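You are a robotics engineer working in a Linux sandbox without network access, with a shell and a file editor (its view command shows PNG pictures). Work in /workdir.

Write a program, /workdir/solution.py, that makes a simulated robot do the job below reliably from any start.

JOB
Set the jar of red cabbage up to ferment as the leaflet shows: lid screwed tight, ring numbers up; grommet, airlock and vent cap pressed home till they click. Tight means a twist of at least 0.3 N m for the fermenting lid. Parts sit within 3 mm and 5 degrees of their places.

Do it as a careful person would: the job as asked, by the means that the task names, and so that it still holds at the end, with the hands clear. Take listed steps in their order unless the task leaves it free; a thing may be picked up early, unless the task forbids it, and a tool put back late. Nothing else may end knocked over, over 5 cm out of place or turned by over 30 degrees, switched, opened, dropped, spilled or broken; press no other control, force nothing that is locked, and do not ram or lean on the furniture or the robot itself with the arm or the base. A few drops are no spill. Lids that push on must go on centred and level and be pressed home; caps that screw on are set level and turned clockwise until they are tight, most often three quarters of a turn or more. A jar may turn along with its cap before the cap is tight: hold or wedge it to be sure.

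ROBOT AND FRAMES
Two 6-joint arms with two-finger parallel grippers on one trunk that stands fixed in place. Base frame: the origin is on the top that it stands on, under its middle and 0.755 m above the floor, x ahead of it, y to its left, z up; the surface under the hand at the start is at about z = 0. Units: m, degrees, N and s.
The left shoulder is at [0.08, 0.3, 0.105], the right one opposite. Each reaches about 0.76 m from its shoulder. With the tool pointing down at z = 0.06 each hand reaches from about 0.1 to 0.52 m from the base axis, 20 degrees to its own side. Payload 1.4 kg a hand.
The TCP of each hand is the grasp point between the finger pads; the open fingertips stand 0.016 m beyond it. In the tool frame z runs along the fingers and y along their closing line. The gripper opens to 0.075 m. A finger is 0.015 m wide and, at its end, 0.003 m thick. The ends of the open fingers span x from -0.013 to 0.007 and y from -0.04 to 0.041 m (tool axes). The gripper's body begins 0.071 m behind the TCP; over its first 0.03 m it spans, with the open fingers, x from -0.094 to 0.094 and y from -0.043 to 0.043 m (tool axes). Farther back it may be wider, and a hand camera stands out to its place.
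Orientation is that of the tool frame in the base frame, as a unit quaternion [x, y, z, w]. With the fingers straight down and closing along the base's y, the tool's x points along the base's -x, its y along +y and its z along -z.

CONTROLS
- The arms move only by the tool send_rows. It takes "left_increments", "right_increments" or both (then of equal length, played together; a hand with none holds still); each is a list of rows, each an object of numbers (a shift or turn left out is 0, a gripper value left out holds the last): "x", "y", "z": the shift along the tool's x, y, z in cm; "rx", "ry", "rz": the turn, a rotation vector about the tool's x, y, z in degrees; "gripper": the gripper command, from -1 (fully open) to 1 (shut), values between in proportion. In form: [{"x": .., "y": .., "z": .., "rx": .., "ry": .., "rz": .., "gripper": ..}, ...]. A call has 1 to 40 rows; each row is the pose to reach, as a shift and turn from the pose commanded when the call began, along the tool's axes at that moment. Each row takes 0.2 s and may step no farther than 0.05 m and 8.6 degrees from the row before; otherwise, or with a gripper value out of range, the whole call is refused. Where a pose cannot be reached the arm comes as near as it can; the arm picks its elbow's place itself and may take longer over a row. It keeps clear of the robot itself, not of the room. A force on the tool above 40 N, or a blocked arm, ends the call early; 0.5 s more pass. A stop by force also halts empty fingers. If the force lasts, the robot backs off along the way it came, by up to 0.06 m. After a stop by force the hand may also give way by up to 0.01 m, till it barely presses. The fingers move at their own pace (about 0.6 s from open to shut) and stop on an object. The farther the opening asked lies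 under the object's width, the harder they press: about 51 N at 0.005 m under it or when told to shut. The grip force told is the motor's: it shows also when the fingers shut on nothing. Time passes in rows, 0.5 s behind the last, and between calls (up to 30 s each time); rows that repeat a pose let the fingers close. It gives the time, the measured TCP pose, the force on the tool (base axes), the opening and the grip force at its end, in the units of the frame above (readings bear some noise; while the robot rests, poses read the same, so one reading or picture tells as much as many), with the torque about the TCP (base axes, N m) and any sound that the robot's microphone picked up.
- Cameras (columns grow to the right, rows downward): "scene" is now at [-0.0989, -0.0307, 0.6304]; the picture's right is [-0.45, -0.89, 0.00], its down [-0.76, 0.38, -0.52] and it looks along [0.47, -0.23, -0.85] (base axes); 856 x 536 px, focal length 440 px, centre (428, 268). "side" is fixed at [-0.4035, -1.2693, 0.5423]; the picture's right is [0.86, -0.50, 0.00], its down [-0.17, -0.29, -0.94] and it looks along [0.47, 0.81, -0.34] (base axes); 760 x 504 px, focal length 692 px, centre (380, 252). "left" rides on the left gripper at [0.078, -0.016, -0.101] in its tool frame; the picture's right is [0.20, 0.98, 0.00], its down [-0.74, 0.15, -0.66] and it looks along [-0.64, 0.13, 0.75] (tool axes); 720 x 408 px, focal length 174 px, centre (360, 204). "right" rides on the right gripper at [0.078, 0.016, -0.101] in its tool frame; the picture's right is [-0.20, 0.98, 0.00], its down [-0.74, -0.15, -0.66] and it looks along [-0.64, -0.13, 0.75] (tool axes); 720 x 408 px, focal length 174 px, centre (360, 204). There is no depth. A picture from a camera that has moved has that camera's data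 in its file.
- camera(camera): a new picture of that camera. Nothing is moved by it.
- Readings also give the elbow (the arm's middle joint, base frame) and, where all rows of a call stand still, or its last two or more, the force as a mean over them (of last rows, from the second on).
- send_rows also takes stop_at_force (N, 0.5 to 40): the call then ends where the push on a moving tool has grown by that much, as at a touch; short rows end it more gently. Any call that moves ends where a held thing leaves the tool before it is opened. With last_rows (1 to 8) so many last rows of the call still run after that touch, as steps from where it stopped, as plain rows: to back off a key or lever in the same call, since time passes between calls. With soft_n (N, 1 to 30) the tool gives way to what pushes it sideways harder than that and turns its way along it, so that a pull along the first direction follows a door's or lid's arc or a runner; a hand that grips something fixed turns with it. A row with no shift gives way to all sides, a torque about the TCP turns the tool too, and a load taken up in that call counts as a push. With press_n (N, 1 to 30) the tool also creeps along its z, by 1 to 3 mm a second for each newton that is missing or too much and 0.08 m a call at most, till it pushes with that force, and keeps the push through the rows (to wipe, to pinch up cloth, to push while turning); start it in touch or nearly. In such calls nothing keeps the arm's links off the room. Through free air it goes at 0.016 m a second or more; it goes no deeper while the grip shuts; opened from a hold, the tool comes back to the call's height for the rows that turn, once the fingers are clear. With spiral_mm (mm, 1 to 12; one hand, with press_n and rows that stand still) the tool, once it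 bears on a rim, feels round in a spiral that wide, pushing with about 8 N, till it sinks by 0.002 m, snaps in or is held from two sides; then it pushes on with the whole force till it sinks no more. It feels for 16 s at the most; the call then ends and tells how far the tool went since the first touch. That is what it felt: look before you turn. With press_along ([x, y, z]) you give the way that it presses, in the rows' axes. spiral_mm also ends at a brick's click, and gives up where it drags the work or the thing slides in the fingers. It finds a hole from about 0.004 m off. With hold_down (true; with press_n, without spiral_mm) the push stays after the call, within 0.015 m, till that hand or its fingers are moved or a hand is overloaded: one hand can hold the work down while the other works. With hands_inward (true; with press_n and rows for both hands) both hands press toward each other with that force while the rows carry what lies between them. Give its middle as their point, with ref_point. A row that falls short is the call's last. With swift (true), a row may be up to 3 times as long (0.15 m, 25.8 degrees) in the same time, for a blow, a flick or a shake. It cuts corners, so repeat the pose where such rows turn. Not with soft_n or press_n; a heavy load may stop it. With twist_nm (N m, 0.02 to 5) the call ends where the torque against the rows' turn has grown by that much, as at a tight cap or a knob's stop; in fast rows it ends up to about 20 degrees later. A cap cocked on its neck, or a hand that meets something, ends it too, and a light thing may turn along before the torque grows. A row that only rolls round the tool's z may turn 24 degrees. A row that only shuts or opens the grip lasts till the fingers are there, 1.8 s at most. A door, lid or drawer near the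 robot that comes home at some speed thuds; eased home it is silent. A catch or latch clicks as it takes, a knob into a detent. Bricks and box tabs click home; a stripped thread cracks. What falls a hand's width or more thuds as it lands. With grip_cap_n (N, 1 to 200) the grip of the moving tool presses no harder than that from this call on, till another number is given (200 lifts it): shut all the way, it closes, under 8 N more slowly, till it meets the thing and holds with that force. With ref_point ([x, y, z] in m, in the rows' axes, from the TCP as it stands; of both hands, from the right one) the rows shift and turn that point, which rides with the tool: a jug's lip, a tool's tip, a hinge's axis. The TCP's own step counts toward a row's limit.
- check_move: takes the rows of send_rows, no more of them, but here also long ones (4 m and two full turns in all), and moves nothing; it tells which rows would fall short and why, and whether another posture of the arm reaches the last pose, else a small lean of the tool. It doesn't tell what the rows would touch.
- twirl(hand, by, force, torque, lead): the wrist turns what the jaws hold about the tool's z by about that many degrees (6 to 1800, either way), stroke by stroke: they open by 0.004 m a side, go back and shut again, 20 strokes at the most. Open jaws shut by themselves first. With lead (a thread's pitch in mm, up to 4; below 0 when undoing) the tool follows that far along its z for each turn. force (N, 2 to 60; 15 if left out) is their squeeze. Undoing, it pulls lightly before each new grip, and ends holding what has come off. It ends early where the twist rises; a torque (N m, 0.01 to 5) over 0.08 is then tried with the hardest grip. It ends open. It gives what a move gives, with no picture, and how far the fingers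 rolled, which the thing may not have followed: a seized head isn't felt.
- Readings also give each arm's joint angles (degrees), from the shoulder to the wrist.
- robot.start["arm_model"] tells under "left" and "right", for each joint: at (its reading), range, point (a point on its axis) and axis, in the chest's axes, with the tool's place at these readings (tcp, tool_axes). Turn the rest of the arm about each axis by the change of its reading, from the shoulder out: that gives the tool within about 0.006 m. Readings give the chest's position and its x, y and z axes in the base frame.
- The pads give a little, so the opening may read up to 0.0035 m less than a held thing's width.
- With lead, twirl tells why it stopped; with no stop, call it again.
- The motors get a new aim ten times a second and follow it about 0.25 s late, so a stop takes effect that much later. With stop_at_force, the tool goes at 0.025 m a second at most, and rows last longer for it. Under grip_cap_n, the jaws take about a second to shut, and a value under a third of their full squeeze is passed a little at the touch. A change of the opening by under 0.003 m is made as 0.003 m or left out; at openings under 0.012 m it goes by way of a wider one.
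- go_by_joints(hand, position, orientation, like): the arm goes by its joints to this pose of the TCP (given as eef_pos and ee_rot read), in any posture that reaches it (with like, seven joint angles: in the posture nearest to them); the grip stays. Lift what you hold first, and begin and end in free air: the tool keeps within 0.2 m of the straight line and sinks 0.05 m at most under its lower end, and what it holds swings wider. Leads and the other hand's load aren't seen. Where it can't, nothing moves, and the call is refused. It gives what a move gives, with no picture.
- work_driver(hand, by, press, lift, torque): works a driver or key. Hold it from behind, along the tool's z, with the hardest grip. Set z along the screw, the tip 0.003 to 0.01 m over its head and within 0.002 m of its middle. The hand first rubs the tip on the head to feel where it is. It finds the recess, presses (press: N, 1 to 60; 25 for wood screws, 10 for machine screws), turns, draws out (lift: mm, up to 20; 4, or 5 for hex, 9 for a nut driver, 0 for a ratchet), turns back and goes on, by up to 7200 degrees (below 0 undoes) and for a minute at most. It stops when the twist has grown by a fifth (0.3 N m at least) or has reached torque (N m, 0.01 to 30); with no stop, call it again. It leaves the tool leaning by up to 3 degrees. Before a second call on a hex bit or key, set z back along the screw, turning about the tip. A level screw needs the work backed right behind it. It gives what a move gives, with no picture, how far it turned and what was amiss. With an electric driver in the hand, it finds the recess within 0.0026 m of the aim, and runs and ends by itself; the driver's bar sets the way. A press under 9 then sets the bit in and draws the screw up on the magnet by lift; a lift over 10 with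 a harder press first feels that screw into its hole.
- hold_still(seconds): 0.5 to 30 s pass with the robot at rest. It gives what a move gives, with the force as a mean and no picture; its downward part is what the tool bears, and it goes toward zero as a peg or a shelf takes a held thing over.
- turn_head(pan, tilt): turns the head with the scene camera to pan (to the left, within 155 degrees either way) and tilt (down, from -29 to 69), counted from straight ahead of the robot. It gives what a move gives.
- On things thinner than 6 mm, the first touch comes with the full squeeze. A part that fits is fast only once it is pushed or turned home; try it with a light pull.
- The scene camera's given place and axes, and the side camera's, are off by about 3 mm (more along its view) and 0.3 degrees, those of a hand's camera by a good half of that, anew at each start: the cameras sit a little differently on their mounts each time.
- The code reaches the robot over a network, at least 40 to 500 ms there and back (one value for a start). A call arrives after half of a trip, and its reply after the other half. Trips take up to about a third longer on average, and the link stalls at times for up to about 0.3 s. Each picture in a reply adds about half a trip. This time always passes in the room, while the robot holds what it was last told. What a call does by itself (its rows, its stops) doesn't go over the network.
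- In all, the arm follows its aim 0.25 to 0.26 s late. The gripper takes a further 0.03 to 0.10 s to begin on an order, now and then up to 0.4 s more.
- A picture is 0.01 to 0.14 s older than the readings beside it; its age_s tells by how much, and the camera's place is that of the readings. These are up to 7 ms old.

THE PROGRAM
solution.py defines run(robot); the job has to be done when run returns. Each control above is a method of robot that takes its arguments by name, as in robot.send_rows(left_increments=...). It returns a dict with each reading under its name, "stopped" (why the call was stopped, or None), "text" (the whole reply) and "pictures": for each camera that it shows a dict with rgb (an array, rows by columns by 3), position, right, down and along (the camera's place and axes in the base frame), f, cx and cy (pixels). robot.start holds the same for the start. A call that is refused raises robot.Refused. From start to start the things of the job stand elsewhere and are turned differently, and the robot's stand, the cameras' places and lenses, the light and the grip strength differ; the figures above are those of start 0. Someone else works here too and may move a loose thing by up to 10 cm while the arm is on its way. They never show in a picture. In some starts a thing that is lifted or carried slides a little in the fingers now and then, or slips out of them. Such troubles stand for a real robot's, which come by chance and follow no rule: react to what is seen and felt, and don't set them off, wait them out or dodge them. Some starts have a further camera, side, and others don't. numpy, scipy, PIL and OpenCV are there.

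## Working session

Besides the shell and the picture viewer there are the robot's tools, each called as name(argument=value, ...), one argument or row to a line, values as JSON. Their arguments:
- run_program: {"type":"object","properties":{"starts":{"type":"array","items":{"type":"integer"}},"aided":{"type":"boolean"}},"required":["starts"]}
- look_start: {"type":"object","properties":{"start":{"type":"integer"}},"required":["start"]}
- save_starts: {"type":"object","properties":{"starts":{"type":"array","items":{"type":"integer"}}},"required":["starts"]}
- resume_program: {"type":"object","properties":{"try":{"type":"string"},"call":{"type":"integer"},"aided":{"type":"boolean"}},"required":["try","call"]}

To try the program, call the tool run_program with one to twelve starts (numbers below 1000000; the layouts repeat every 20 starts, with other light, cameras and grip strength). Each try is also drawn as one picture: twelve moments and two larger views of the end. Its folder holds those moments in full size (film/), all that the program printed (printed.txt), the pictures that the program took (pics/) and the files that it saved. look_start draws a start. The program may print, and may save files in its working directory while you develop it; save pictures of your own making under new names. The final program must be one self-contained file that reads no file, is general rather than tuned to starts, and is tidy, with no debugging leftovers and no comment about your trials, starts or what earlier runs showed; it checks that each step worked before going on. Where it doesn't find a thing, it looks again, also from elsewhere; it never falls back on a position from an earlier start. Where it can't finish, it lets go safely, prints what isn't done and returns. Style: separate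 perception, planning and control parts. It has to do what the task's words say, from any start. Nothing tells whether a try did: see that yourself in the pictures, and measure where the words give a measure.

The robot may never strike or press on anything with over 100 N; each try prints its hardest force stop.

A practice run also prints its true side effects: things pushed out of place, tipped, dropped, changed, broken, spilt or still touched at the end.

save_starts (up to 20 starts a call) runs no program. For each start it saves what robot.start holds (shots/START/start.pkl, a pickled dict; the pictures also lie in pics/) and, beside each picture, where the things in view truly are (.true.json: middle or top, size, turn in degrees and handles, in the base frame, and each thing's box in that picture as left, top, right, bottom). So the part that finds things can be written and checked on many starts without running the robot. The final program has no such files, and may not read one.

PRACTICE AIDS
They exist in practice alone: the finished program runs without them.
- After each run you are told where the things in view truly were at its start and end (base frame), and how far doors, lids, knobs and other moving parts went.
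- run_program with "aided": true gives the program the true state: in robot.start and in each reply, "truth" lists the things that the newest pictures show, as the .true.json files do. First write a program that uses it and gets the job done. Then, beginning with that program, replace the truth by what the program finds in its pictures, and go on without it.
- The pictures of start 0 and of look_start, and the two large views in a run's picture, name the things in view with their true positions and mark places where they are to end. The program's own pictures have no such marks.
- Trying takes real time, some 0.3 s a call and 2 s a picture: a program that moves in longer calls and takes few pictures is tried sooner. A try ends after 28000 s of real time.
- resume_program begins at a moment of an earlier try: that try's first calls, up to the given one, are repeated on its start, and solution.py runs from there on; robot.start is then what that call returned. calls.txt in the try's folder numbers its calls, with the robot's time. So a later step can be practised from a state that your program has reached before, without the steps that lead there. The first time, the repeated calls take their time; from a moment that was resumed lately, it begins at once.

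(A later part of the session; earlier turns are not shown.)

```bash
cd /workdir && cat src/p5_plan.py
```

```text
# ======================================================================================
# Planning
# ======================================================================================

TRAVEL_GAP = 22 * MM
SELF_GAP = 8 * MM
ARMS_GAP = 14 * MM
HOVER = 65 * MM
HARDEST_PUSH = 34
PARKED = (-30, 0.22, 0.2, 16)
WIDEST_LEAD = 27 * DEG
ROOMY, CRAMPED = (0.5 * MM, 2.5 * DEG), (-2 * MM, 1.2 * DEG)  # The least gap to things and angle to joint limits.


def skin(block, spacing):
    """Points on the edges of a block and across its faces."""
    a, b = block.corners[np.array([(t[i - 1], t[i]) for t in ConvexHull(block.corners).simplices for i in range(3)]).T]
    points = np.concatenate([block.corners] + [np.linspace(p, q, int(norm(q - p) / spacing) + 2) for p, q in zip(a, b)])
    first = np.unique(np.round(points / spacing), axis=0, return_index=True)[1]
    return points[np.union1d(first, np.arange(len(block.corners)))]


class Body:
    """An arm with its hand, and what that holds, as points that must keep clear of things."""

    FINGER = np.concatenate([points[(points[:, 2] > -12 * MM) == tip] for points, tip in
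                             ((skin(FINGERS[1], 4 * MM), True), (skin(FINGERS[1], 12 * MM), False))])
    HEEL = skin(HEEL, 12 * MM)
    HAND = np.concatenate([skin(block, 24 * MM) for block in HAND_BODY + HAND_CAMERA])
    LINKS = {i: points[points[:, 0] > (0.1 if i == 1 else -1)]
             for i, points in ((i, skin(ARM_LINKS[i], 45 * MM)) for i in (1, 2, 3))}

    def __init__(self, model, opening, held=None):
        self.model = model
        finger, heel = (points + (0, opening / 2, 0) for points in (self.FINGER, self.HEEL))
        exact = np.concatenate([finger, finger * (1, -1, 1), heel] + ([held.corners] if held else []))
        self.points = np.concatenate([exact, self.HAND])
        self.pads = np.repeat([0, 6 * MM, 10 * MM], [len(exact), len(self.HAND), sum(map(len, self.LINKS.values()))])

    def gaps(self, q, obstacles):
        """For each posture, the gap to each obstacle, to the arm itself and to the table, as far as it is small."""
        frames = self.model.chain(np.atleast_2d(q))
        points = np.concatenate([apply(frames[-1], self.points)] + [apply(frames[i], p) for i, p in self.LINKS.items()], 1)
        lows, highs, far = points.min(1), points.max(1), 40 * MM
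        gaps = np.full((len(points), len(obstacles) + 2), far - 10 * MM)
        gaps[:, -1] = np.minimum(gaps[:, -1], (points[..., 2] - self.pads).min(1))
        for i in (0, 1):
            own = ARM_LINKS[i].distance(apply(inverse(frames[i]) @ frames[-1], self.points)).min(1)
            gaps[:, -2] = np.minimum(gaps[:, -2], own - SELF_GAP)
        for k, obstacle in enumerate(obstacles):
            low, high = obstacle.corners.min(0) - far, obstacle.corners.max(0) + far
            close = np.flatnonzero(((lows < high) & (highs > low)).all(1))
            i, j = np.nonzero(((points[close] > low) & (points[close] < high)).all(-1))
            np.minimum.at(gaps[:, k], close[i], obstacle.distance(points[close[i], j]) - self.pads[j])
        return gaps

    def cost(self, poses, obstacles, least_gap=ROOMY[0], least_margin=ROOMY[1]):
        """How awkward each series of tool poses is, by nearness to joint limits and obstacles."""
        q = self.model.joints_for(poses)
        margin = self.model.arm.margin(q).min(1)
        cost, able = np.full(len(q), np.inf), margin > least_margin
        if able.any():
            gaps = self.gaps(q[able].reshape(-1, 6), obstacles).reshape(able.sum(), q.shape[1], -1).min(1)
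            crowding = np.exp(-np.maximum(gaps, least_gap) / (5 * MM)).sum(1)
            cost[able] = np.where(gaps.min(1) > least_gap, 2 * crowding + 2 * np.exp(-margin[able] / (8 * DEG)), np.inf)
        return cost + 0.3 * np.square(np.nan_to_num(q[:, 0, 4:])).sum(1)


def between(arm, a, b, spacing):
    """Postures on the straight way from one to another, evenly and closely enough to check."""
    tools = arm.forward(np.linspace(a, b, 8))
    length = max(norm(np.diff(tools[:, :3, 3], axis=0)).sum(), 0.13 * np.abs(b - a).max())
    return np.linspace(a, b, int(length / spacing) + 2)


def waypoints(start, goal, spread, rng):
    """Postures to try on the way between two: near either with the arm raised, and at random between them."""
    ends = np.repeat([start, goal], 40, 0)
    raised = ends - rng.uniform(0, 1, (80, 1)) * (0, 2 * spread, 0, 0, 0, 0) + rng.normal(size=(80, 6)) * spread / 3
    share = np.clip(rng.uniform(-0.3, 1.3, (240, 1)), 0, 1)
    anywhere = start + share * (goal - start) + rng.normal(size=(240, 6)) * spread * np.array([1, 1, 1, 1, 0.5, 0.5])
    return rng.permutation(np.r_[raised, anywhere])


def route(body, start, goal, obstacles, rng):
    """Postures between which the arm can go straight from start to goal, or None."""
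    arm = body.model.arm
    nodes = np.array([start, goal])
    at_ends, ends = body.gaps(nodes, obstacles) - 2 * MM, arm.forward(nodes)[:, :3, 3]

    def clear(i, j, gap):
        """Near an end that has less than the gap, it is enough that the room grows."""
        postures = between(arm, nodes[i], nodes[j], 12 * MM)
        gone = norm(arm.forward(postures)[:, None, :3, 3] - ends)
        need = np.minimum((at_ends + gone[..., None] * (gap - 0.6 * TRAVEL_GAP) / (35 * MM)).min(1), gap)
        return all((body.gaps(postures[some], obstacles) >= need[some]).all() for some in (slice(1, None, 4), slice(None)))

    if clear(0, 1, TRAVEL_GAP):
        return nodes
    for spread, gap in ((15, 1), (30, 1), (20, 0.8), (45, 0.8), (12, 0.6), (30, 0.6)):
        tried, gap = waypoints(start, goal, spread * DEG, rng), gap * TRAVEL_GAP
        tried = tried[arm.margin(tried) > 4 * DEG]
        nodes = np.concatenate([nodes[:2], tried[body.gaps(tried, obstacles).min(1) > gap + 5 * MM][:70]])
        lengths = norm((nodes[:, None] - nodes) * (1, 1, 1, 0.7, 0.5, 0.3)) + 0.1
        checked = set()
        for _ in range(250):
            before = dijkstra(lengths, indices=0, return_predecessors=True)[1]
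            if before[1] < 0:
                break
            way = [1]
            while way[0]:
                way.insert(0, before[way[0]])
            for i, j in zip(way, way[1:]):
                if (i, j) not in checked and not clear(i, j, gap):
                    lengths[i, j] = lengths[j, i] = np.inf
                    break
                checked.add((i, j))
            else:
                return nodes[way]
    return None


def eased(count):
    """Shares of a way, one a row, that gather and lose speed gently."""
    rows = np.arange(1, count + 1)
    speeds = np.minimum(np.minimum(rows, rows[::-1]), 3)
    return np.cumsum(speeds) / speeds.sum()


def paced(arm, a, b, stride):
    """Postures, one a row, on the straight way from one to another."""
    shares = np.linspace(0, 1, 25)
    tools = arm.forward(a + shares[:, None] * (b - a))
    steps = inverse(tools[:-1]) @ tools[1:]
    gone = np.r_[0, np.cumsum(np.maximum(norm(steps[:, :3, 3]), 0.3 * norm(spin_vector(steps[:, :3, :3]))) + 1e-9)]
    return a + np.interp(eased(int(gone[-1] / stride) + 3) * gone[-1], gone, shares)[:, None] * (b - a)


def straight(A, B, stride):
    """Poses, one a row, on the straight line from one to another."""
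    step = difference(B, A)
    length = max(norm(step[:3]), 0.2 * norm(step[3:]))
    return np.array([nudged(A, share * step) for share in eased(int(length / stride) + 3)])


def standing(model, side, heading, reach, height, lean, roll=0, swing=0):
    """A posture by the tool's heading inward from its shoulder, its reach, height and lean (degrees)."""
    inward = DEG if side == "right" else -DEG
    place = model.arm.foot * (1, 1, 0) + (reach * np.cos(heading * inward), reach * np.sin(heading * inward), height)
    return model.arm.joints_for(pose(place) @ turn(Z, (heading + swing) * inward) @ turn(Y, np.pi - lean * DEG)
                                @ turn(Z, roll * inward))


def clearing(model, q, opening=FULL_OPENING):
    """The room that the other arm has to leave to an arm in a posture."""
    return [block.grown(ARMS_GAP) for block in model.blocks(q, opening)]


def beside(models, side):
    """The room that an arm has to leave to the other one while that is parked."""
    other = SIDES[1 - SIDES.index(side)]
    return clearing(models[other], standing(models[other], other, *PARKED))


def hold_at(part, lean, height, depth):
    """A part's pose in the tool frame when its axis crosses the pads at a lean, a height over its foot
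    and a depth beyond the TCP."""
    down = np.array([np.sin(lean), 0, np.cos(lean)])
    return pose((2 * MM, 0, depth) + down * (height - part.shape.height / 2)) @ turn(Y, np.pi + lean)


def hold_of(part, lean, tips):
    """The same, by the height of the fingertips over its foot."""
    depth = 10 * MM if abs(lean) < 45 * DEG else np.clip(19.5 * MM - part.shape.radius, 7 * MM, 10 * MM)
    return hold_at(part, lean, tips + ((FINGERTIP - (2 * MM, 0, depth)) @ (np.sin(lean), 0, np.cos(lean))).max(), depth)


def pinched(hold):
    """The nearest hold with the part's axis midway between the pads, where they force it to be."""
    axis = unit(hold[:3, Z] * (1, 0, 1))
    return pose(hold[:3, 3] * (1, 0, 1)) @ turn(Y, np.arctan2(axis[X], axis[Z]))


def working_holds(step):
    """Holds with which a part can be put in its place, each with its width between the fingers and a cost."""
    return [(hold_of(step.part, lean, tips), step.width, 0.15 * i + 0.6 * j)
            for i, lean in enumerate(step.leans) for j, tips in enumerate(step.tips)]


def carrying_holds(part):
    """Holds that may serve to carry a part to a better spot, likewise. A part that is put in from above
    is best held so that it can be stood upright."""
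    leans, holds = np.arange(-180, 180, 12) * DEG, []
    for number, (width, low, high) in enumerate(part.waists):
        heights = np.linspace(low + 1.5 * MM, high - 1.5 * MM, 5 if high - low > 20 * MM else 3)
        for lean, height, depth in itertools.product(leans, heights, (7 * MM, 11.5 * MM)):
            off_middle = abs(2 * height - low - high) / (high - low)
            holds.append((hold_at(part, lean, height, depth), width, 0.6 * number + 0.5 * off_middle + (depth > 10 * MM)))
    if part in (GROMMET, FLOAT):
        holds += [(pose((2 * MM, 0, depth * MM)) @ turn(X, angle * DEG), part.shape.height, depth / 5 - 1)
                  for angle in (-90, 90) for depth in (8, 12)]
    if part is RING:
        inner, outer = part.shape.section[:2, 0]
        holds += [(pose((0, sign * (inner + outer) / 2, 0)) @ hold_at(part, lean, height, 10 * MM), outer - inner, 0.5)
                  for lean in leans for sign in (-1, 1) for height in [part.shape.height * (np.cos(lean) > 0)]
                  if abs(np.cos(lean)) > 0.7]
    return [(hold, width, cost + 1.2 * (part not in ROLLERS and hold[Z, Z] > -0.55)) for hold, width, cost in holds]


def tool_for(part_pose, hold, like):
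    """The tool pose that gives a held part a pose, turned about the part's axis to be most like another."""
    rest = inverse(part_pose) @ like @ hold
    return part_pose @ turn(Z, np.arctan2(rest[1, 0] - rest[0, 1], rest[0, 0] + rest[1, 1])) @ inverse(hold)


def backed(tool, distance):
    """Tool pose(s) lifted as straight up as can be without a shift along the fingers' closing line."""
    closing = tool[..., :3, Y]
    return pose(tool[..., :3, 3] + distance * unit(UP - closing * closing[..., 2:]), tool[..., :3, :3])


def way_out(body, tool, distance, obstacles):
    """The tool pose, upward or straight back, to which a hand best draws away from what is near, or None."""
    up = backed(tool, 1.0)[:3, 3] - tool[:3, 3]
    share, tilt = grid(np.linspace(0, 1, 5), np.array([0, 7, -7, 14, -14, 21]) * DEG)
    ways, gone = unit(up + share[:, None] * (-tool[:3, Z] - up)), np.linspace(0.25, 1, 4)
    tools = pose(tool[:3, 3] + ways[:, None] * gone[:, None] * distance, tool[:3, :3]) @ turn(Y, np.outer(tilt, gone))
    cost = body.cost(tools, obstacles, -8 * MM, 0.6 * DEG) + 3 * np.abs(tilt)
    return tools[cost.argmin(), -1] if np.isfinite(cost.min()) else None


class Grasp:
    """Fingers round a resting part: of which hand, how the part lies between them, how wide it is
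    there, the tool's pose and the opening."""

    def __init__(self, side, hold, width, tool=None, opening=None, cost=np.inf):
        self.side, self.hold, self.width, self.tool, self.opening, self.cost = side, hold, width, tool, opening, cost

    def resembles(self, other):
        """Whether it is much like another grasp, for each tool pose of that."""
        alike = self.side == other.side and norm(difference(self.hold, other.hold) / np.repeat([4 * MM, 15 * DEG], 3)) < 1
        return alike & (angle_between(self.tool[:3, Y], other.tool[..., :3, Y]) < 30 * DEG)

    def blame(self, failed):
        """What it costs to be like grasps that have failed: something after one of them, too much after two."""
        count = sum(other.resembles(self) * 1 for other in failed)
        return np.where(count < 2, 2.0 * count, np.inf)


def cheapest(grasps):
    return sorted((grasp for grasp in grasps if np.isfinite(grasp.cost)), key=lambda grasp: grasp.cost)


def best_grasp(side, model, hold, width, solid, obstacles, limits, failed=()):
    """The least awkward turn about a resting part's axis from which to take it with a given hold."""
    tools = solid.T @ turn(Z, TURNS) @ inverse(hold)
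    tips = apply(tools, np.r_[FINGERTIP + (0, width / 2, 0), FINGERTIP - (0, width / 2, 0)])
    tools = tools[(tools[:, Z, Z] < -0.5) & ((tips[..., Z] - ground(tips)).min(1) > limits[0])]
    best = Grasp(side, hold, width)
    for spare, surcharge in ((18 * MM, 0), (9 * MM, 0.7)) if len(tools) else ():
        opening = min(FULL_OPENING, width + spare)
        ways = np.stack([backed(tools, distance) for distance in (0, 20 * MM, HOVER)], 1)
        cost = Body(model, opening).cost(ways, obstacles + [solid], *limits) + surcharge + 4 * np.square(tools[:, Z, Y])
        cost += Grasp(side, hold, width, tools).blame(failed)
        if cost.min() < best.cost:
            best = Grasp(side, hold, width, tools[cost.argmin()], opening, cost.min())
    return best


def deepest(step, hold):
    """How far down the fingers take a part."""
    tips = apply(inverse(hold), FINGERTIP)[:, Z].min() + step.part.shape.height / 2
    return step.entry - (tips - 3 * MM) if step.finish == "drop" else step.seat


def clockwise_runs(able):
    """For each of the turns, how many of the next ones clockwise are possible."""
    runs = np.zeros(len(able))
    for _ in range(len(able)):
        runs = np.where(able, np.roll(runs, 1) + 1, 0)
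    return runs


def strength(model, tools, point):
    """How hard a point of the tool can push down from each pose: the joints have to be aimed ahead for that."""
    q = model.joints_for(tools)
    lead = model.torques(q, point, -UP) / STIFFNESS
    spare = np.where(lead > 0, model.arm.high - q, q - model.arm.low) - 2 * DEG
    return np.clip(np.nan_to_num((np.minimum(spare, WIDEST_LEAD) / (np.abs(lead) + 1e-9)).min(-1)), 0, HARDEST_PUSH)


def best_placing(model, step, hold, base_pose, obstacles):
    """The tool pose with which a held part is best brought home, and what that costs."""
    heights = (deepest(step, hold), step.entry + 14 * MM)
    tools = np.stack([step.goal(base_pose, h) @ turn(Z, TURNS) @ inverse(hold) for h in heights], 1)
    cost = Body(model, step.width + 8 * MM).cost(tools, obstacles, -0.5 * MM)
    if step.finish == "screw":
        runs = np.minimum(clockwise_runs(np.isfinite(cost)) * TURNS[1], 200 * DEG)
        cost = np.where(runs > 60 * DEG, 0.3 * cost + 200 * DEG - runs, np.inf)
    if step.part is AIRLOCK:
        cost += np.maximum(0, 26 - strength(model, tools[:, 0], hold[:3, 3])) / 5
    return tools[cost.argmin(), 0], cost.min()


def slanted(tool, foot, axis, low, angle, shift):
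    """A tool pose tilted about a point of the tool frame, so that one side dips along an axis,
    and shifted toward that side."""
    middle = apply(tool, [foot])[0]
    return pose(middle + shift * low, spin(angle * np.cross(axis, low))) @ pose(-middle) @ tool


def plan_pressing(models, step, part_pose, obstacles, failed):
    """How both fingertips of a hand best bear on a part's top, or None."""
    options = []
    for side, lean in itertools.product(SIDES, np.array([10, 18, 26, 34, 42, 50, 58, -15, -30, -45]) * DEG):
        down = np.array([np.sin(lean), 0, np.cos(lean)])
        touch = FINGERTIP[(FINGERTIP @ down).argmax()]
        hold = pose(touch + down * step.part.shape.height / 2) @ turn(Y, np.pi + lean)
        tools = part_pose @ turn(Z, TURNS) @ inverse(hold)
        cost = Body(models[side], step.crown).cost(np.stack([tools, backed(tools, 20 * MM)], 1), obstacles)
        cost += abs(lean) + (HARDEST_PUSH - strength(models[side], tools, touch)) / 4
        cost += np.minimum(Grasp(side, hold, step.crown, tools).blame(failed), 4)
        options.append(Grasp(side, hold, step.crown, tools[cost.argmin()], step.crown, cost.min()))
    return next(iter(cheapest(options)), None)


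def resting_places(part, obstacles):
    """Poses in which a part can rest on the roomiest spots of the board: as it is to end, or on its side."""
    obstacles = [obstacle for obstacle in obstacles if obstacle is not BOARD]
    spots = np.transpose(grid(np.arange(-70, 71, 10), np.arange(-260, 261, 10), [BOARD_TOP / MM + 10])) * MM
    gaps = np.min([obstacle.distance(spots) for obstacle in obstacles], 0)
    gaps = np.minimum(np.minimum(gaps, 0.6 * (norm(spots[:, :2]) - 50 * MM)), 60 * MM) - 0.05 * norm(spots)
    tilts = [tilt for tilt in part.rests if tilt < 150 * DEG and (tilt == 0 or tilt > 80 * DEG)]
    axes = [Shape.revolve((np.sin(tilt), np.cos(tilt)), heading) for tilt in tilts for heading in TURNS[::6 if tilt else 72]]
    poses = []
    for _ in range(6):
        spot = spots[gaps.argmax()]
        gaps[norm(spots - spot) < 60 * MM] = -np.inf
        for axis in axes:
            T = along_axis(spot, axis)
            T = pose(UP * (BOARD_TOP - apply(T, part.shape.surface)[:, Z].min())) @ T
            if min(obstacle.distance(apply(T, part.shape.corners)).min() for obstacle in obstacles) > 12 * MM:
                poses.append(T)
    return poses


class Planner:
    """Finds how a step's part gets to its place: straight, or by way of a better spot. It shuns grasps
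    like those that have failed."""

    DETOUR = 30

    def __init__(self, models, step, base_pose, obstacles, failed=()):
        self.models, self.step, self.base_pose, self.obstacles, self.failed = models, step, base_pose, obstacles, failed
        self.in_the_way = {side: obstacles + beside(models, side) for side in SIDES}
        self.holds, self.placing_costs, self.onward_costs = working_holds(step), {}, {}

    def places(self):
        return resting_places(self.step.part, self.obstacles)

    def grasp(self, side, hold, width, T, limits, failed=()):
        solid = Solid(self.step.part.shape, T)
        return best_grasp(side, self.models[side], hold, width, solid, self.in_the_way[side], limits, failed)

    def grasps(self, holds, T, limits):
        """The ways to take the part from a pose with some holds, best first."""
        found = []
        for side, (hold, width, surcharge) in itertools.product(SIDES, holds):
            found.append(self.grasp(side, hold, width, T, limits, self.failed))
            found[-1].cost += surcharge
        return cheapest(found)

    def transfer(self, T, limits=ROOMY):
        """The best grasp after which the part can be put in its place, or None."""
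        grasps = self.grasps(self.holds, T, limits)
        for grasp in grasps:
            key = grasp.side, grasp.hold.tobytes()
            if key not in self.placing_costs:
                self.placing_costs[key] = best_placing(self.models[grasp.side], self.step, grasp.hold, self.base_pose,
                                                       self.obstacles)[1]
            grasp.cost += self.placing_costs[key]
        return next(iter(cheapest(grasps)), None)

    def onward_cost(self, T):
        """What it costs to bring the part to its place from a spot."""
        if T.tobytes() not in self.onward_costs:
            onward = self.transfer(T)
            self.onward_costs[T.tobytes()] = onward.cost if onward else self.DETOUR + 10 * angle_between(T[:3, Z], UP)
        return self.onward_costs[T.tobytes()]

    def setting_down(self, held, limits=CRAMPED):
        """How the part is best set down from the grasp that holds it, or None."""
        ways = [(self.grasp(held.side, held.hold, held.width, T, limits), T) for T in self.places]
        ways = sorted(((way, T) for way, T in ways if np.isfinite(way.cost)),
                      key=lambda pair: pair[0].cost + 2 * angle_between(pair[1][:3, Z], UP))
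        for number, (way, T) in enumerate(ways):
            way.cost += self.onward_cost(T)
            if number >= 4 and min(way.cost for way, _ in ways[:number + 1]) < self.DETOUR or number == 15:
                ways = ways[:number + 1]
                break
        return next(iter(cheapest(way for way, _ in ways)), None)

    def shifting(self, T, limits=ROOMY):
        """The best grasp with which the part can be carried to a better spot, or None."""
        holds, options = carrying_holds(self.step.part), []
        for low, high in ((0, 0.55), (0.55, 1.2), (1.2, np.inf)):
            tried = []
            for grasp in self.grasps([hold for hold in holds if low <= hold[2] < high], T, limits):
                if len(tried) < 8 and not any(grasp.resembles(other) for other in tried):
                    tried.append(grasp)
                    way = self.setting_down(grasp, limits)
                    grasp.cost += way.cost if way else np.inf
                    if way and way.cost < self.DETOUR:
                        return grasp
            options += tried
        return next(iter(cheapest(options)), None)

    def plan(self, T):
        """The grasp to begin with, and whether the part can go straight to its place with it; or None."""
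        for limits, way in itertools.product((ROOMY, CRAMPED), (self.transfer, self.shifting)):
            grasp = way(T, limits)
            if grasp:
                return grasp, way == self.transfer
        return None


def vantages(model, lens, points, line, elevation, hiding, obstacles, rng):
    """Postures, best first, from which a hand's camera sees some points well: from about an elevation
    and, if a level line is given, along that. The lens is any view of that camera."""
    body, middle = Body(model, FULL_OPENING), points.mean(0)

    def framing(q):
        cameras = model.tool(q) @ model.lens()
        at, ahead = lens.project(points, cameras), apply(inverse(cameras), [middle])[:, 0]
        framed = ((at > 25) & (at < lens.size - 25)).all((1, 2)) & (ahead[:, Z] > 0.05)
        rays = unit(cameras[:, :3, 3] - middle)
        worth = np.exp(-np.square((np.arcsin(rays[:, Z]) - elevation) / (22 * DEG))) / np.maximum(norm(ahead), 0.12)
        return worth * framed * (model.arm.margin(q) > 6 * DEG) * (1 if line is None else np.square(rays @ line))

    def best_of(q, count):
        q = q[np.isfinite(q).all(1)]
        worth = framing(q)
        tried = np.argsort(-worth * rng.uniform(size=len(q)))[:min(count, np.count_nonzero(worth))]
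        free = tried[body.gaps(q[tried], obstacles).min(1) > TRAVEL_GAP] if len(tried) else tried
        free = free[np.argsort(-worth[free])[:40]]
        for i in free:
            eye, blocks = (model.tool(q[i]) @ model.lens())[:3, 3], hiding + model.blocks(q[i], FULL_OPENING, False)
            worth[i] *= np.mean(~np.any([block.hides(eye, points) for block in blocks], 0)) ** 2
        return q[free[np.argsort(-worth[free])]]

    count = 10000
    around, up, distance = (rng.uniform(*span, count) for span in
                            ((-np.pi, np.pi), (elevation - 14 * DEG, elevation + 20 * DEG), (0.11, 0.3)))
    eyes = middle + distance[:, None] * Shape.revolve(np.c_[np.cos(up), np.sin(up)], around)
    q = rng.uniform(-1, 1, (count, 6)) * (0, 0, 0, 45, 60, 100) * DEG + (0, 0, 0, 55 * DEG, 0, 0)
    q[:, 0] = np.arctan2(*(apply(inverse(model.base), [middle])[0] - model.arm.foot)[1::-1])
    rough = best_of(model.joints_for(pose(eyes, (model.tool(q) @ model.lens())[:, :3, :3]) @ inverse(model.lens())), 700)
    near = np.repeat(rough[:6], 150, 0)
    return np.concatenate([best_of(near + rng.normal(size=near.shape) * 5 * DEG, 400)[:3], rough])
```

```bash
cd /workdir && cat src/p6_control.py; sed -n 1,330p src/p7_job.py
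```

```text
# ======================================================================================
# Control
# ======================================================================================

FRICTION = np.array([0.25, 0.45, 0.55, 0.37, 0.42, 0.25]) * DEG
SCATTER = np.array([0.13, 0.16, 0.25, 0.16, 0.11, 0.13]) * DEG
ROWS_PER_CALL = 40


class Trouble(Exception):
    """A step did not go as planned."""


class Interrupted(Trouble):
    """The robot ended a move early."""


class Hand:
    """Moves one arm. Its joints are soft and stick, so each is aimed ahead of where it is to go by
    a lead that is learnt on the way, and forces are made by aiming the joints farther still."""

    def __init__(self, rig, side, arm):
        self.rig, self.side, self.arm = rig, side, arm
        self.aim, self.lost = self.q, True
        self.bias, self.way, self.load = np.zeros((3, 6))
        self.part = self.hold = self.width = self.taken_at = None

    def reading(self, name):
        return self.rig.readings[f"{self.side}_{name}"]

    @property
    def q(self):
        return self.arm.joints_for(pose(self.reading("eef_pos"), Rotation.from_quat(self.reading("ee_rot")).as_matrix()))

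    @property
    def opening(self):
        return self.reading("grip_width")

    @property
    def model(self):
        return self.rig.sight.models[self.side]

    @property
    def tool(self):
        return self.model.tool(self.q)

    @property
    def body(self):
        return Body(self.model, self.opening, self.part and Solid(self.part.shape, self.hold))

    def twist(self, point):
        """The torque about the vertical through a point, anticlockwise, that acts on the hand."""
        return (self.reading("moment") + np.cross(self.tool[:3, 3] - point, self.reading("wrist_force")))[2]

    def jump(self, q):
        """Goes to a posture by the robot's own planner, which makes the aim exactly known."""
        T = self.arm.forward(q)
        self.rig.call("go_by_joints", hand=self.side, position=T[:3, 3].tolist(),
                      orientation=Rotation.from_matrix(T[:3, :3]).as_quat().tolist())
        self.way = np.sign(q - self.aim) * (np.abs(q - self.aim) > 3 * FRICTION)
        self.aim, self.lost = q, False

    def send(self, aims, gripper=None, **options):
        """Plays joint aims as rows."""
        aims = np.clip(aims, self.arm.low + 0.2 * DEG, self.arm.high - 0.2 * DEG)
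        for first in range(0, len(aims), ROWS_PER_CALL):
            part = aims[first:first + ROWS_PER_CALL]
            steps = inverse(self.arm.forward(self.aim)) @ self.arm.forward(part)
            values = np.c_[steps[:, :3, 3] * 100, spin_vector(steps[:, :3, :3]) / DEG]
            rows = [dict(zip(("x", "y", "z", "rx", "ry", "rz"), row)) for row in values.tolist()]
            if gripper is not None:
                rows = [dict(row, gripper=gripper) for row in rows]
            reply = self.rig.call("send_rows", **{f"{self.side}_increments": rows}, **options)
            self.aim = part[-1]
            why = reply["stopped"] or next((key for key in reply if "approached as far" in key), None)
            if why:
                self.aim, self.way, self.load, self.lost = self.q + self.bias, np.zeros(6), np.zeros(6), True
                raise Interrupted(why)

    def follow(self, path, loads=0.0, since=None, rest=1):
        """Passes through the postures of a path, one a row, with extra joint torques if given."""
        loads = np.broadcast_to(loads, path.shape)
        bearing = self.model.torques(path, np.zeros(3), UP * (self.part.weight if self.part else 0))
        aims = []
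        for step, q, load in zip(np.diff(path, axis=0, prepend=[self.q if since is None else since]), path, loads + bearing):
            self.way = np.clip(self.way + step / (0.02 * DEG), -1, 1)
            aims.append(q + self.bias + FRICTION * self.way + load / STIFFNESS)
        self.load = loads[-1]
        self.send(np.array(aims + aims[-1:] * rest))

    def travel(self, nodes, stride=30 * MM):
        """Goes through free air from posture to posture and learns the joints' leads from where they end."""
        self.follow(np.concatenate([paced(self.arm, a, b, stride) for a, b in zip(nodes, nodes[1:])]))
        self.bias += 0.35 * np.clip(nodes[-1] - self.q, -DEG, DEG) * (np.abs(self.way) > 0.99)

    def joints_for(self, T):
        q = self.model.joints_for(T)
        if np.min(self.arm.margin(q)) < 0.5 * DEG:
            raise Trouble("a pose is out of the arm's reach")
        return q

    def glide(self, T, stride=10 * MM):
        """Takes the tool to a pose along a straight line."""
        self.follow(self.joints_for(straight(self.tool, T, stride)))

    def settle(self, q, measure, tolerance, tries=6):
        """Corrects the posture till its error, as the rows of the measure weigh it, is within the
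        tolerance. Every move scatters, so only the joints that help most are moved."""
        for _ in range(tries):
            now = self.q
            error = measure @ (q - now)
            if norm(error) < tolerance:
                return True
            options = []
            for chosen in np.transpose(grid(*[(False, True)] * 6))[1:]:
                step = np.zeros(6)
                rates, damping = measure[:, chosen], (0.012 ** 2) * np.eye(chosen.sum())
                step[chosen] = np.linalg.solve(rates.T @ rates + damping, rates.T @ error)
                cost = error @ (error - measure @ step) + ((measure * SCATTER * chosen) ** 2).sum()
                options.append((cost if self.arm.margin(now + step) > DEG else np.inf, step))
            step = min(options, key=lambda option: option[0])[1]
            self.shift(step)
            miss = np.clip(now + step - self.q, -DEG, DEG) * (step != 0)
            self.bias += 0.65 * miss - 0.4 * np.clip(miss, -1.5 * SCATTER, 1.5 * SCATTER)
        return norm(measure @ (q - self.q)) < tolerance

    def shift(self, step, rows=1):
        """Turns some joints a little and leaves the others at ease where they stick."""
        self.way = np.sign(step)
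        self.follow(self.q + np.linspace(0, step, rows + int(np.abs(step).sum() / (3 * DEG)) + 1)[1:], rest=0)

    def reach(self, T, weights, tolerance):
        """Settles the tool at a pose; the weights are for its errors along its own axes."""
        q = self.joints_for(T)
        rates = self.arm.jacobian(self.model.chain(q), T[:3, 3])
        return self.settle(q, np.r_[(T[:3, :3] * weights).T @ rates[:3], 0.02 * rates[3:]], tolerance, 4)

    def press(self, q, point, force):
        """Pushes from a posture with a force at a point of the tool frame; the force changes gradually."""
        load = self.model.torques(q, point, force)
        change = difference(*self.arm.forward(np.array([q + load / STIFFNESS, self.aim])))
        rows = int(max(norm(change[:3]) / (12 * MM), norm(change[3:]) / (3 * DEG))) + 2
        shares = np.arange(1, rows + 1)[:, None] / rows
        before = self.aim - self.bias - FRICTION * self.way - self.load / STIFFNESS
        self.way = np.zeros(6)
        self.follow(before + shares * (q - before), self.load + shares * (load - self.load), before)

    def ease(self):
        """Takes all force off, where the arm stands."""
        q = self.q + self.bias
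        self.way, self.load = np.zeros((2, 6))
        self.send(paced(self.arm, self.aim, q, 20 * MM))

    def grip(self, opening, force=200):
        """Moves the fingers to an opening; they stop on what is between them with at most that force."""
        command = float(np.clip(1 - 2 * opening / FULL_OPENING, -1, 1))
        self.send(np.array([self.aim] * 3), command, grip_cap_n=force)

    def spread(self, opening):
        """Sets empty fingers to an opening, unless they have it."""
        if abs(self.opening - opening) > 1.5 * MM:
            self.grip(opening)


class Rig:
    """The robot: its latest readings, its two hands, its cameras, and how many fits it has heard
    click home and not pop out again."""

    def __init__(self, robot):
        self.robot, self.readings, self.clicks = robot, robot.start, 0
        chest = np.round(robot.start["chest position"], 3)
        arms = {side: Arm(robot.start["arm_model"][side], chest) for side in SIDES}
        self.sight = Sight(arms, robot.start["pictures"])
        self.hands = {side: Hand(self, side, arms[side]) for side in SIDES}

    def other(self, hand):
        return next(other for other in self.hands.values() if other is not hand)

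    def call(self, control, **arguments):
        try:
            reply = getattr(self.robot, control)(**arguments)
        except self.robot.Refused as refusal:
            raise Trouble(f"{control} was refused: {refusal}")
        if "clock" in reply:
            self.readings = reply
        heard = str(reply.get("heard"))
        self.clicks += heard.count("snap") + heard.count("click") - heard.count("pop")
        return reply

    def picture(self, camera):
        return self.call("camera", camera=camera)["pictures"][camera]

    def look(self, camera, things=(), picture=None):
        return self.sight.view(camera, picture or self.picture(camera),
                               {side: hand.q for side, hand in self.hands.items()},
                               {side: hand.opening for side, hand in self.hands.items()}, things)


# ======================================================================================
# The job
# ======================================================================================

FIRST_POSTURE = (0, 0.3, 0.2, 20)
SURVEY = ((25, 0.4, 0.26, 35, 30, -20), (55, 0.22, 0.2, 15, -20), (0, 0.25, 0.2, 16))
SECOND_SURVEY = ((-25, 0.36, 0.24, 32), (5, 0.42, 0.22, 32), (38, 0.42, 0.27, 40, -25, 20), (80, 0.17, 0.22, 18),
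                 (25, 0.2, 0.22, 18, 30), (-60, 0.2, 0.22, 18))
HEAD_TURNS = ((0, 60), (-25, 58), (25, 58), (0, 45))
CERTAIN, SURE, LIKELY, PLAUSIBLE, FAINT = 0.65, 0.55, 0.48, 0.4, 0.25
FIRM, LOOSE = spread_of(0.3 * MM, 0.25 * DEG), spread_of(2 * MM, 3 * DEG)
IN_HAND = spread_of(np.array([2, 0.8, 2]) * MM, np.array([1.5, 3, 1.5]) * DEG)
UNTOUCHED = spread_of(0.7 * MM, 0.5 * DEG)
TIGHT, FREE_TWIST = 0.5, 0.15
THREAD = 6 * MM  # How far the lid sinks while it is screwed on.
ATTEMPTS, MOST_GRASPS, MOST_PRESSINGS = 8, 12, 4


class Missing(Trouble):
    """A part is not found from anywhere."""


SNAGS = (Trouble, ArithmeticError, LookupError, ValueError, cv2.error)  # A fit or a plan can also break down.


class Room:
    """What is known of where the things are, and safe ways for the arms among them."""

    def __init__(self, rig):
        self.rig, self.rng = rig, np.random.default_rng(0)
        trunk = [HEAD_POST] + [PEDESTAL.moved(pose(hand.arm.foot)) for hand in rig.hands.values()]
        self.fixed = [BOARD, HOLDER, CABBAGE, JAR_WALL, *SOCKETS, *BACKDROP, *(b.moved(rig.sight.base) for b in trunk)]
        self.loose, self.handled, self.views, self.clicks_due = {}, set(), [], 0
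        self.lookalikes = {part: [] for part in PARTS}
        self.placed = {JAR: Sighting(JAR, home(JAR), FIRM)}

    def solids(self, *but):
        return [sighting.solid for part, sighting in (*self.loose.items(), *self.placed.items())
                if part not in (JAR, *but)]

    def obstacles(self, hand, *but):
        other = self.rig.other(hand)
        return self.fixed + self.solids(*but) + clearing(other.model, other.q, other.opening)

    def screens(self, part):
        """What may hide a loose part from the cameras."""
        return self.solids(part) + SOCKETS + SCREENS

    def planner(self, step, failed=()):
        return Planner(self.rig.sight.models, step, self.placed[step.base].T, self.fixed + self.solids(step.part), failed)

    def landmarks(self):
        """The placed parts that show from outside and stay where they are."""
        shown = (LID, RING, GROMMET, AIRLOCK) if LID in self.placed else (JAR,)
        return [self.placed[part] for part in shown if part in self.placed]

    def look(self, camera, picture=None):
        held = [Solid(hand.part.shape, hand.tool @ hand.hold) for hand in self.rig.hands.values() if hand.part]
        return self.rig.look(camera, self.solids() + held, picture)

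    def try_move(self, hand, q):
        """Takes an arm to a posture, round whatever is in the way. Tells whether there was a way."""
        if hand.lost:
            hand.jump(hand.q)
        nodes = route(hand.body, hand.q, q, self.obstacles(hand), self.rng)
        if nodes is not None:
            hand.travel(nodes, (24 if hand.part else 32) * MM)
        return nodes is not None

    def move(self, hand, q):
        if not self.try_move(hand, q):
            raise Trouble(f"the {hand.side} arm finds no free way")

    def park(self, hand):
        q = standing(hand.model, hand.side, *PARKED)
        if np.abs(hand.q - q).max() > 5 * DEG:
            self.move(hand, q)

    def withdraw(self, hand):
        """Draws a hand away from whatever it is close to."""
        body, obstacles = hand.body, self.obstacles(hand)
        for needed, distance in ((15 * MM, 40 * MM), (15 * MM, 25 * MM), (10 * MM, 25 * MM)):
            close = body.gaps(hand.q, obstacles)[0, :len(obstacles)].min() < needed
            tool = way_out(body, hand.tool, distance, obstacles) if close else None
            if tool is not None:
                hand.glide(tool)

    def take(self, hand, part, hold, width):
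        """Shuts the fingers on a part."""
        hand.grip(0, STEP_OF[part].squeeze)
        say("  closed %.1f force %.1f" % (hand.opening / MM, hand.reading("grasp_force")))  # DEV
        if not -(10 if part is GROMMET else 5) * MM < hand.opening - width < 3 * MM:
            hand.grip(width + 12 * MM)
            raise Trouble(f"the fingers did not close on the {part.name}")
        hand.part, hand.hold, hand.width, hand.taken_at = part, hold, width, hand.tool
        del self.loose[part]
        self.handled.add(part)

    def release(self, hand, spare=10 * MM, frame=np.eye(4)):
        """Lets go of a part and notes where that leaves it; the frame takes the world to how the hand sees it."""
        if hand.load.any():
            hand.ease()
        self.loose[hand.part] = Sighting(hand.part, inverse(frame) @ hand.tool @ hand.hold, LOOSE)
        hand.part = None
        hand.grip(hand.width + spare)

    def set_down(self, hand):
        """Puts a held part on a free spot of the board or, if there is none for it, back where it was."""
        part = hand.part
        way = self.planner(STEP_OF[part]).setting_down(Grasp(hand.side, hand.hold, hand.width))
        tool, spare = (way.tool, way.opening - way.width) if way else (hand.taken_at, 10 * MM)
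        say("  setting down at", (tool @ hand.hold)[:3, 3] / MM, (tool @ hand.hold)[:3, 2], "cost", way and way.cost)  # DEV
        self.park(self.rig.other(hand))
        self.move(hand, hand.joints_for(backed(tool, HOVER)))
        hand.glide(backed(tool, 15 * MM), 15 * MM)
        self.look(hand.side)
        hand.glide(backed(tool, -2 * MM), 4 * MM)
        self.release(hand, spare)
        self.loose[part] = Sighting(part, tool @ hand.hold, LOOSE)
        hand.glide(backed(tool, HOVER), 15 * MM)
        self.views = []

    def watch(self, hand, points, line, elevation, hiding=(), keep_clear=()):
        """Brings a hand's camera to where it sees some points well. Tells whether there was such a place."""
        postures = vantages(hand.model, self.rig.sight.lenses[hand.side], points, line, elevation,
                            [HOLDER, CABBAGE, *hiding], [*self.obstacles(hand), *keep_clear], self.rng)
        return any(self.try_move(hand, q) for q in postures[:5])

    def tour(self, postures):
        """Looks over the table from both hands and from the head."""
        for hand in self.rig.hands.values():
            self.park(self.rig.other(hand))
            for posture in postures:
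                q = standing(hand.model, hand.side, *posture)
                free = hand.arm.margin(q) > 2 * DEG and hand.body.gaps(q, self.obstacles(hand)).min() > TRAVEL_GAP
                if free and self.try_move(hand, q):
                    self.views.append(self.look(hand.side))
            self.park(hand)
            self.views.append(self.look(hand.side))
        self.views.append(self.look("scene"))

    def survey(self, start_pictures):
        self.views = [self.look(camera, start_pictures[camera]) for camera in ("scene", *SIDES)]
        for hand in self.rig.hands.values():
            hand.jump(standing(hand.model, hand.side, *FIRST_POSTURE))
        self.tour(SURVEY)
        for part in PARTS:
            self.spot(part, self.views)

    def spot(self, part, views):
        """Searches the views for a part and notes where it is. Tells how sure that is."""
        self.loose.pop(part, None)
        sighting = search(part, views, self.screens(part), self.lookalikes[part])
        say("spot", part.name, sighting and tell(sighting))  # DEV
        if sighting is None or sighting.quality < PLAUSIBLE or sighting.match < 0.3:
            return 0.0
        self.loose[part] = sighting
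        return sighting.quality

    def close_views(self, points, line, elevation, hiding=(), keep_clear=()):
        """Views of some points from each hand that gets close to them, and from the head."""
        views = []
        for hand in self.rig.hands.values():
            self.park(self.rig.other(hand))
            if self.watch(hand, points, line, elevation, hiding, keep_clear):
                views.append(self.look(hand.side))
        return views + [self.look("scene")]

    def look_closer(self, part):
        """Finds a part anew, with the help of close views of where it is taken to be. A float that
        lies on its side is looked at from an end."""
        known, others = self.loose[part], self.screens(part)
        line = unit(known.axis * (1, 1, 0)) if part is FLOAT and abs(known.axis[Z]) < 0.5 else None
        earlier = sharpest(self.views, known.place, 2, others) if self.views else []
        views = self.close_views(known.solid.corners, line, (45 if line is None else 35) * DEG, self.solids(part))
        self.views += views
        fits = examine(part, views + earlier, known.place, others), righted(fit_resting(known, views + earlier, others), known)
        sighting = self.loose[part] = max(fits, key=lambda fit: fit.quality)
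        say("closer", len(views), tell(sighting), sighting.ends_told)  # DEV
        if known.aloft and sighting.quality < PLAUSIBLE:
            del self.loose[part]
        elif not known.aloft and sighting.quality < LIKELY and self.spot(part, views) < LIKELY:
            self.loose.pop(part, None)
            self.lookalikes[part].append(known.place)

    def roam(self, part):
        """Looks for a part on the table, from ever more places. Tells how sure it is of what it found."""
        self.views = []
        for postures in (SURVEY, SECOND_SURVEY):
            self.tour(postures)
            quality = self.spot(part, self.views)
            if quality > SURE:
                break
        return quality

    def find(self, part):
        """Where a loose part is; looks for it again if that isn't known."""
        if part not in self.loose:
            (self.recover if part in self.handled else self.roam)(part)
        if part not in self.loose:
            self.lookalikes[part] = []
            raise Missing(f"the {part.name} is nowhere to be seen")
        return self.loose[part]

    def recover(self, part):
        """Looks for a part that has got out of hand, first in and on the jar. A doubtful sighting there
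        counts only if there is no better one on the table."""
        above = Block.drum(0, 0, 50, (100, home(part)[Z, 3] / MM + 50))
        views = self.close_views(apply(home(part), part.shape.corners), None, 32 * DEG, keep_clear=[above])
        sunk = sunk_float(views) if part is FLOAT else None
        sighting = search_jar(part, views, self.screens(part)) if sunk is None else Sighting(FLOAT, sunk, FIRM)
        note("on jar", [sighting]) if sighting else say("  not on the jar")  # DEV
        quality = 1.0 if sunk is not None else sighting.quality if sighting else 0.0
        if quality > CERTAIN or quality > self.roam(part):
            self.loose[part], self.views = sighting, views

    def engaged(self, step, T):
        return step.engaged(self.placed[step.base].T, T)

    def empty_hands(self):
        """Makes both hands let go safely, whatever they were about, and parks them."""
        for hand in sorted(self.rig.hands.values(), key=lambda hand: hand.part is None):
            if hand.load.any():
                hand.ease()
            if hand.part:
                hand.grip(0, STEP_OF[hand.part].squeeze)
                if hand.opening < 2.5 * MM:
                    say("  LOST", hand.part.name)  # DEV
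                    hand.part = None
                elif self.engaged(STEP_OF[hand.part], hand.tool @ hand.hold):
                    self.release(hand)
            self.withdraw(hand)
            if hand.part:
                self.set_down(hand)
            self.park(hand)


class Pick:
    """Takes hold of a loose part, so that it can be put in its place."""

    def __init__(self, room, step, failed):
        self.room, self.step, self.part, self.failed = room, step, step.part, failed
        self.views = []

    def plan(self):
        """Gives a grasp, and whether the part can go straight to its place with it. Before any
        detour, and where the sighting or the part's top is in doubt, it is looked at from close by."""
        room, part = self.room, self.part
        if len(self.failed) >= MOST_GRASPS:
            raise Trouble(f"no way of taking the {part.name} has worked")
        known = room.find(part)
        doubtful = 0 < known.quality < SURE or (part in (FLOAT, RING) and not known.ends_told and known.axis[Z] < 0.5)
        grasp = None if doubtful else room.planner(self.step, self.failed).transfer(known.T)
        if grasp is None and len(self.views) < 2:
            room.look_closer(part)
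            self.views = sharpest(room.views, room.find(part).place, 2, room.screens(part))
        plan = (grasp, True) if grasp else room.planner(self.step, self.failed).plan(room.find(part).T)
        if plan is None and self.failed:
            self.failed.clear()
            plan = room.planner(self.step).plan(room.find(part).T)
        if plan is None:
            del room.loose[part]
            raise Trouble(f"no hand can take the {part.name}")
        say("grasp", "direct" if plan[1] else "SHIFT", plan[0].side, "lean %.0f width %.0f cost %.1f" % (np.arctan2(-plan[0].hold[0, 2], -plan[0].hold[2, 2]) / DEG, plan[0].width / MM, plan[0].cost))  # DEV
        return plan

    def check(self, hand):
        """Looks at the part again. Gives its sighting, or None if it does not lie as it was thought to."""
        room = self.room
        known, others = room.loose[self.part], room.screens(self.part)
        view = room.look(hand.side)
        earlier = (self.views or room.views) and sharpest(self.views or room.views, known.place, 2, others)
        sighting = look_over(known, view, earlier, others)
        note("look", [sighting]) if sighting else say("  gone", view.n, truly(self.part))  # DEV
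        found = sighting is not None and sighting.quality > PLAUSIBLE
        if found:
            room.loose[self.part] = sighting
            if norm(sighting.place - known.place) < 12 * MM and angle_between(sighting.axis, known.axis) < 20 * DEG:
                self.views.append(view)
                return sighting
        self.views, room.views = [], [view, room.look("scene")]
        if not found and known.aloft:
            del room.loose[self.part]
        elif not found:
            room.spot(self.part, room.views)
        return None

    def aim(self, hand, hold, sighting, tool):
        """The tool's pose for the part as it is now seen: tilted with it, unless that crowds the hand."""
        tilted, pads = tool_for(sighting.seen, hold, tool), [(0, 0, 10 * MM)]
        shifted = pose((apply(tilted, pads) - apply(tool, pads))[0]) @ tool
        costs = hand.body.cost(np.array([[tilted], [shifted]]), self.room.obstacles(hand, self.part), *CRAMPED)
        return shifted if costs[1] + 1 < costs[0] else tilted

    def approach(self, hand, grasp):
        """Brings open fingers round the part. Gives its pose as the hand sees it, or None if it has moved."""
        room = self.room
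        room.park(room.rig.other(hand))
        hand.spread(grasp.opening)
        room.move(hand, hand.joints_for(backed(grasp.tool, HOVER)))
        sighting = self.check(hand)
        if sighting is None:
            return None
        better = best_grasp(hand.side, hand.model, grasp.hold, grasp.width, sighting.solid,
                            room.obstacles(hand, self.part), CRAMPED, self.failed[:-1])
        if not np.isfinite(better.cost):
            return None
        self.failed[-1] = better
        hand.spread(better.opening)
        tool = tool_for(sighting.seen, grasp.hold, better.tool)
        if angle_between(tool[:3, Y], grasp.tool[:3, Y]) > 12 * DEG:
            room.move(hand, hand.joints_for(backed(better.tool, HOVER)))
        top = sighting.solid.corners[:, Z].max() - apply(better.tool, FINGERTIP)[:, Z].min()
        hand.glide(backed(tool, top + 8 * MM), 15 * MM)
        for last in (False, True):
            sighting = self.check(hand)
            if sighting is None:
                hand.glide(backed(tool, HOVER), 15 * MM)
                return None
            tool = self.aim(hand, grasp.hold, sighting, tool)
            if last:
                hand.reach(tool, (0.7, 0.6, 1.0), 0.9 * MM)
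            else:
                hand.glide(backed(tool, 1 * MM))
            say("  at grasp", in_tool(hand.tool, tool))  # DEV
        if norm((inverse(tool) @ hand.tool)[:3, 3] * (1, 0.5, 1)) > 4 * MM:
            raise Trouble(f"the fingers do not get round the {self.part.name}")
        return sighting.seen
```

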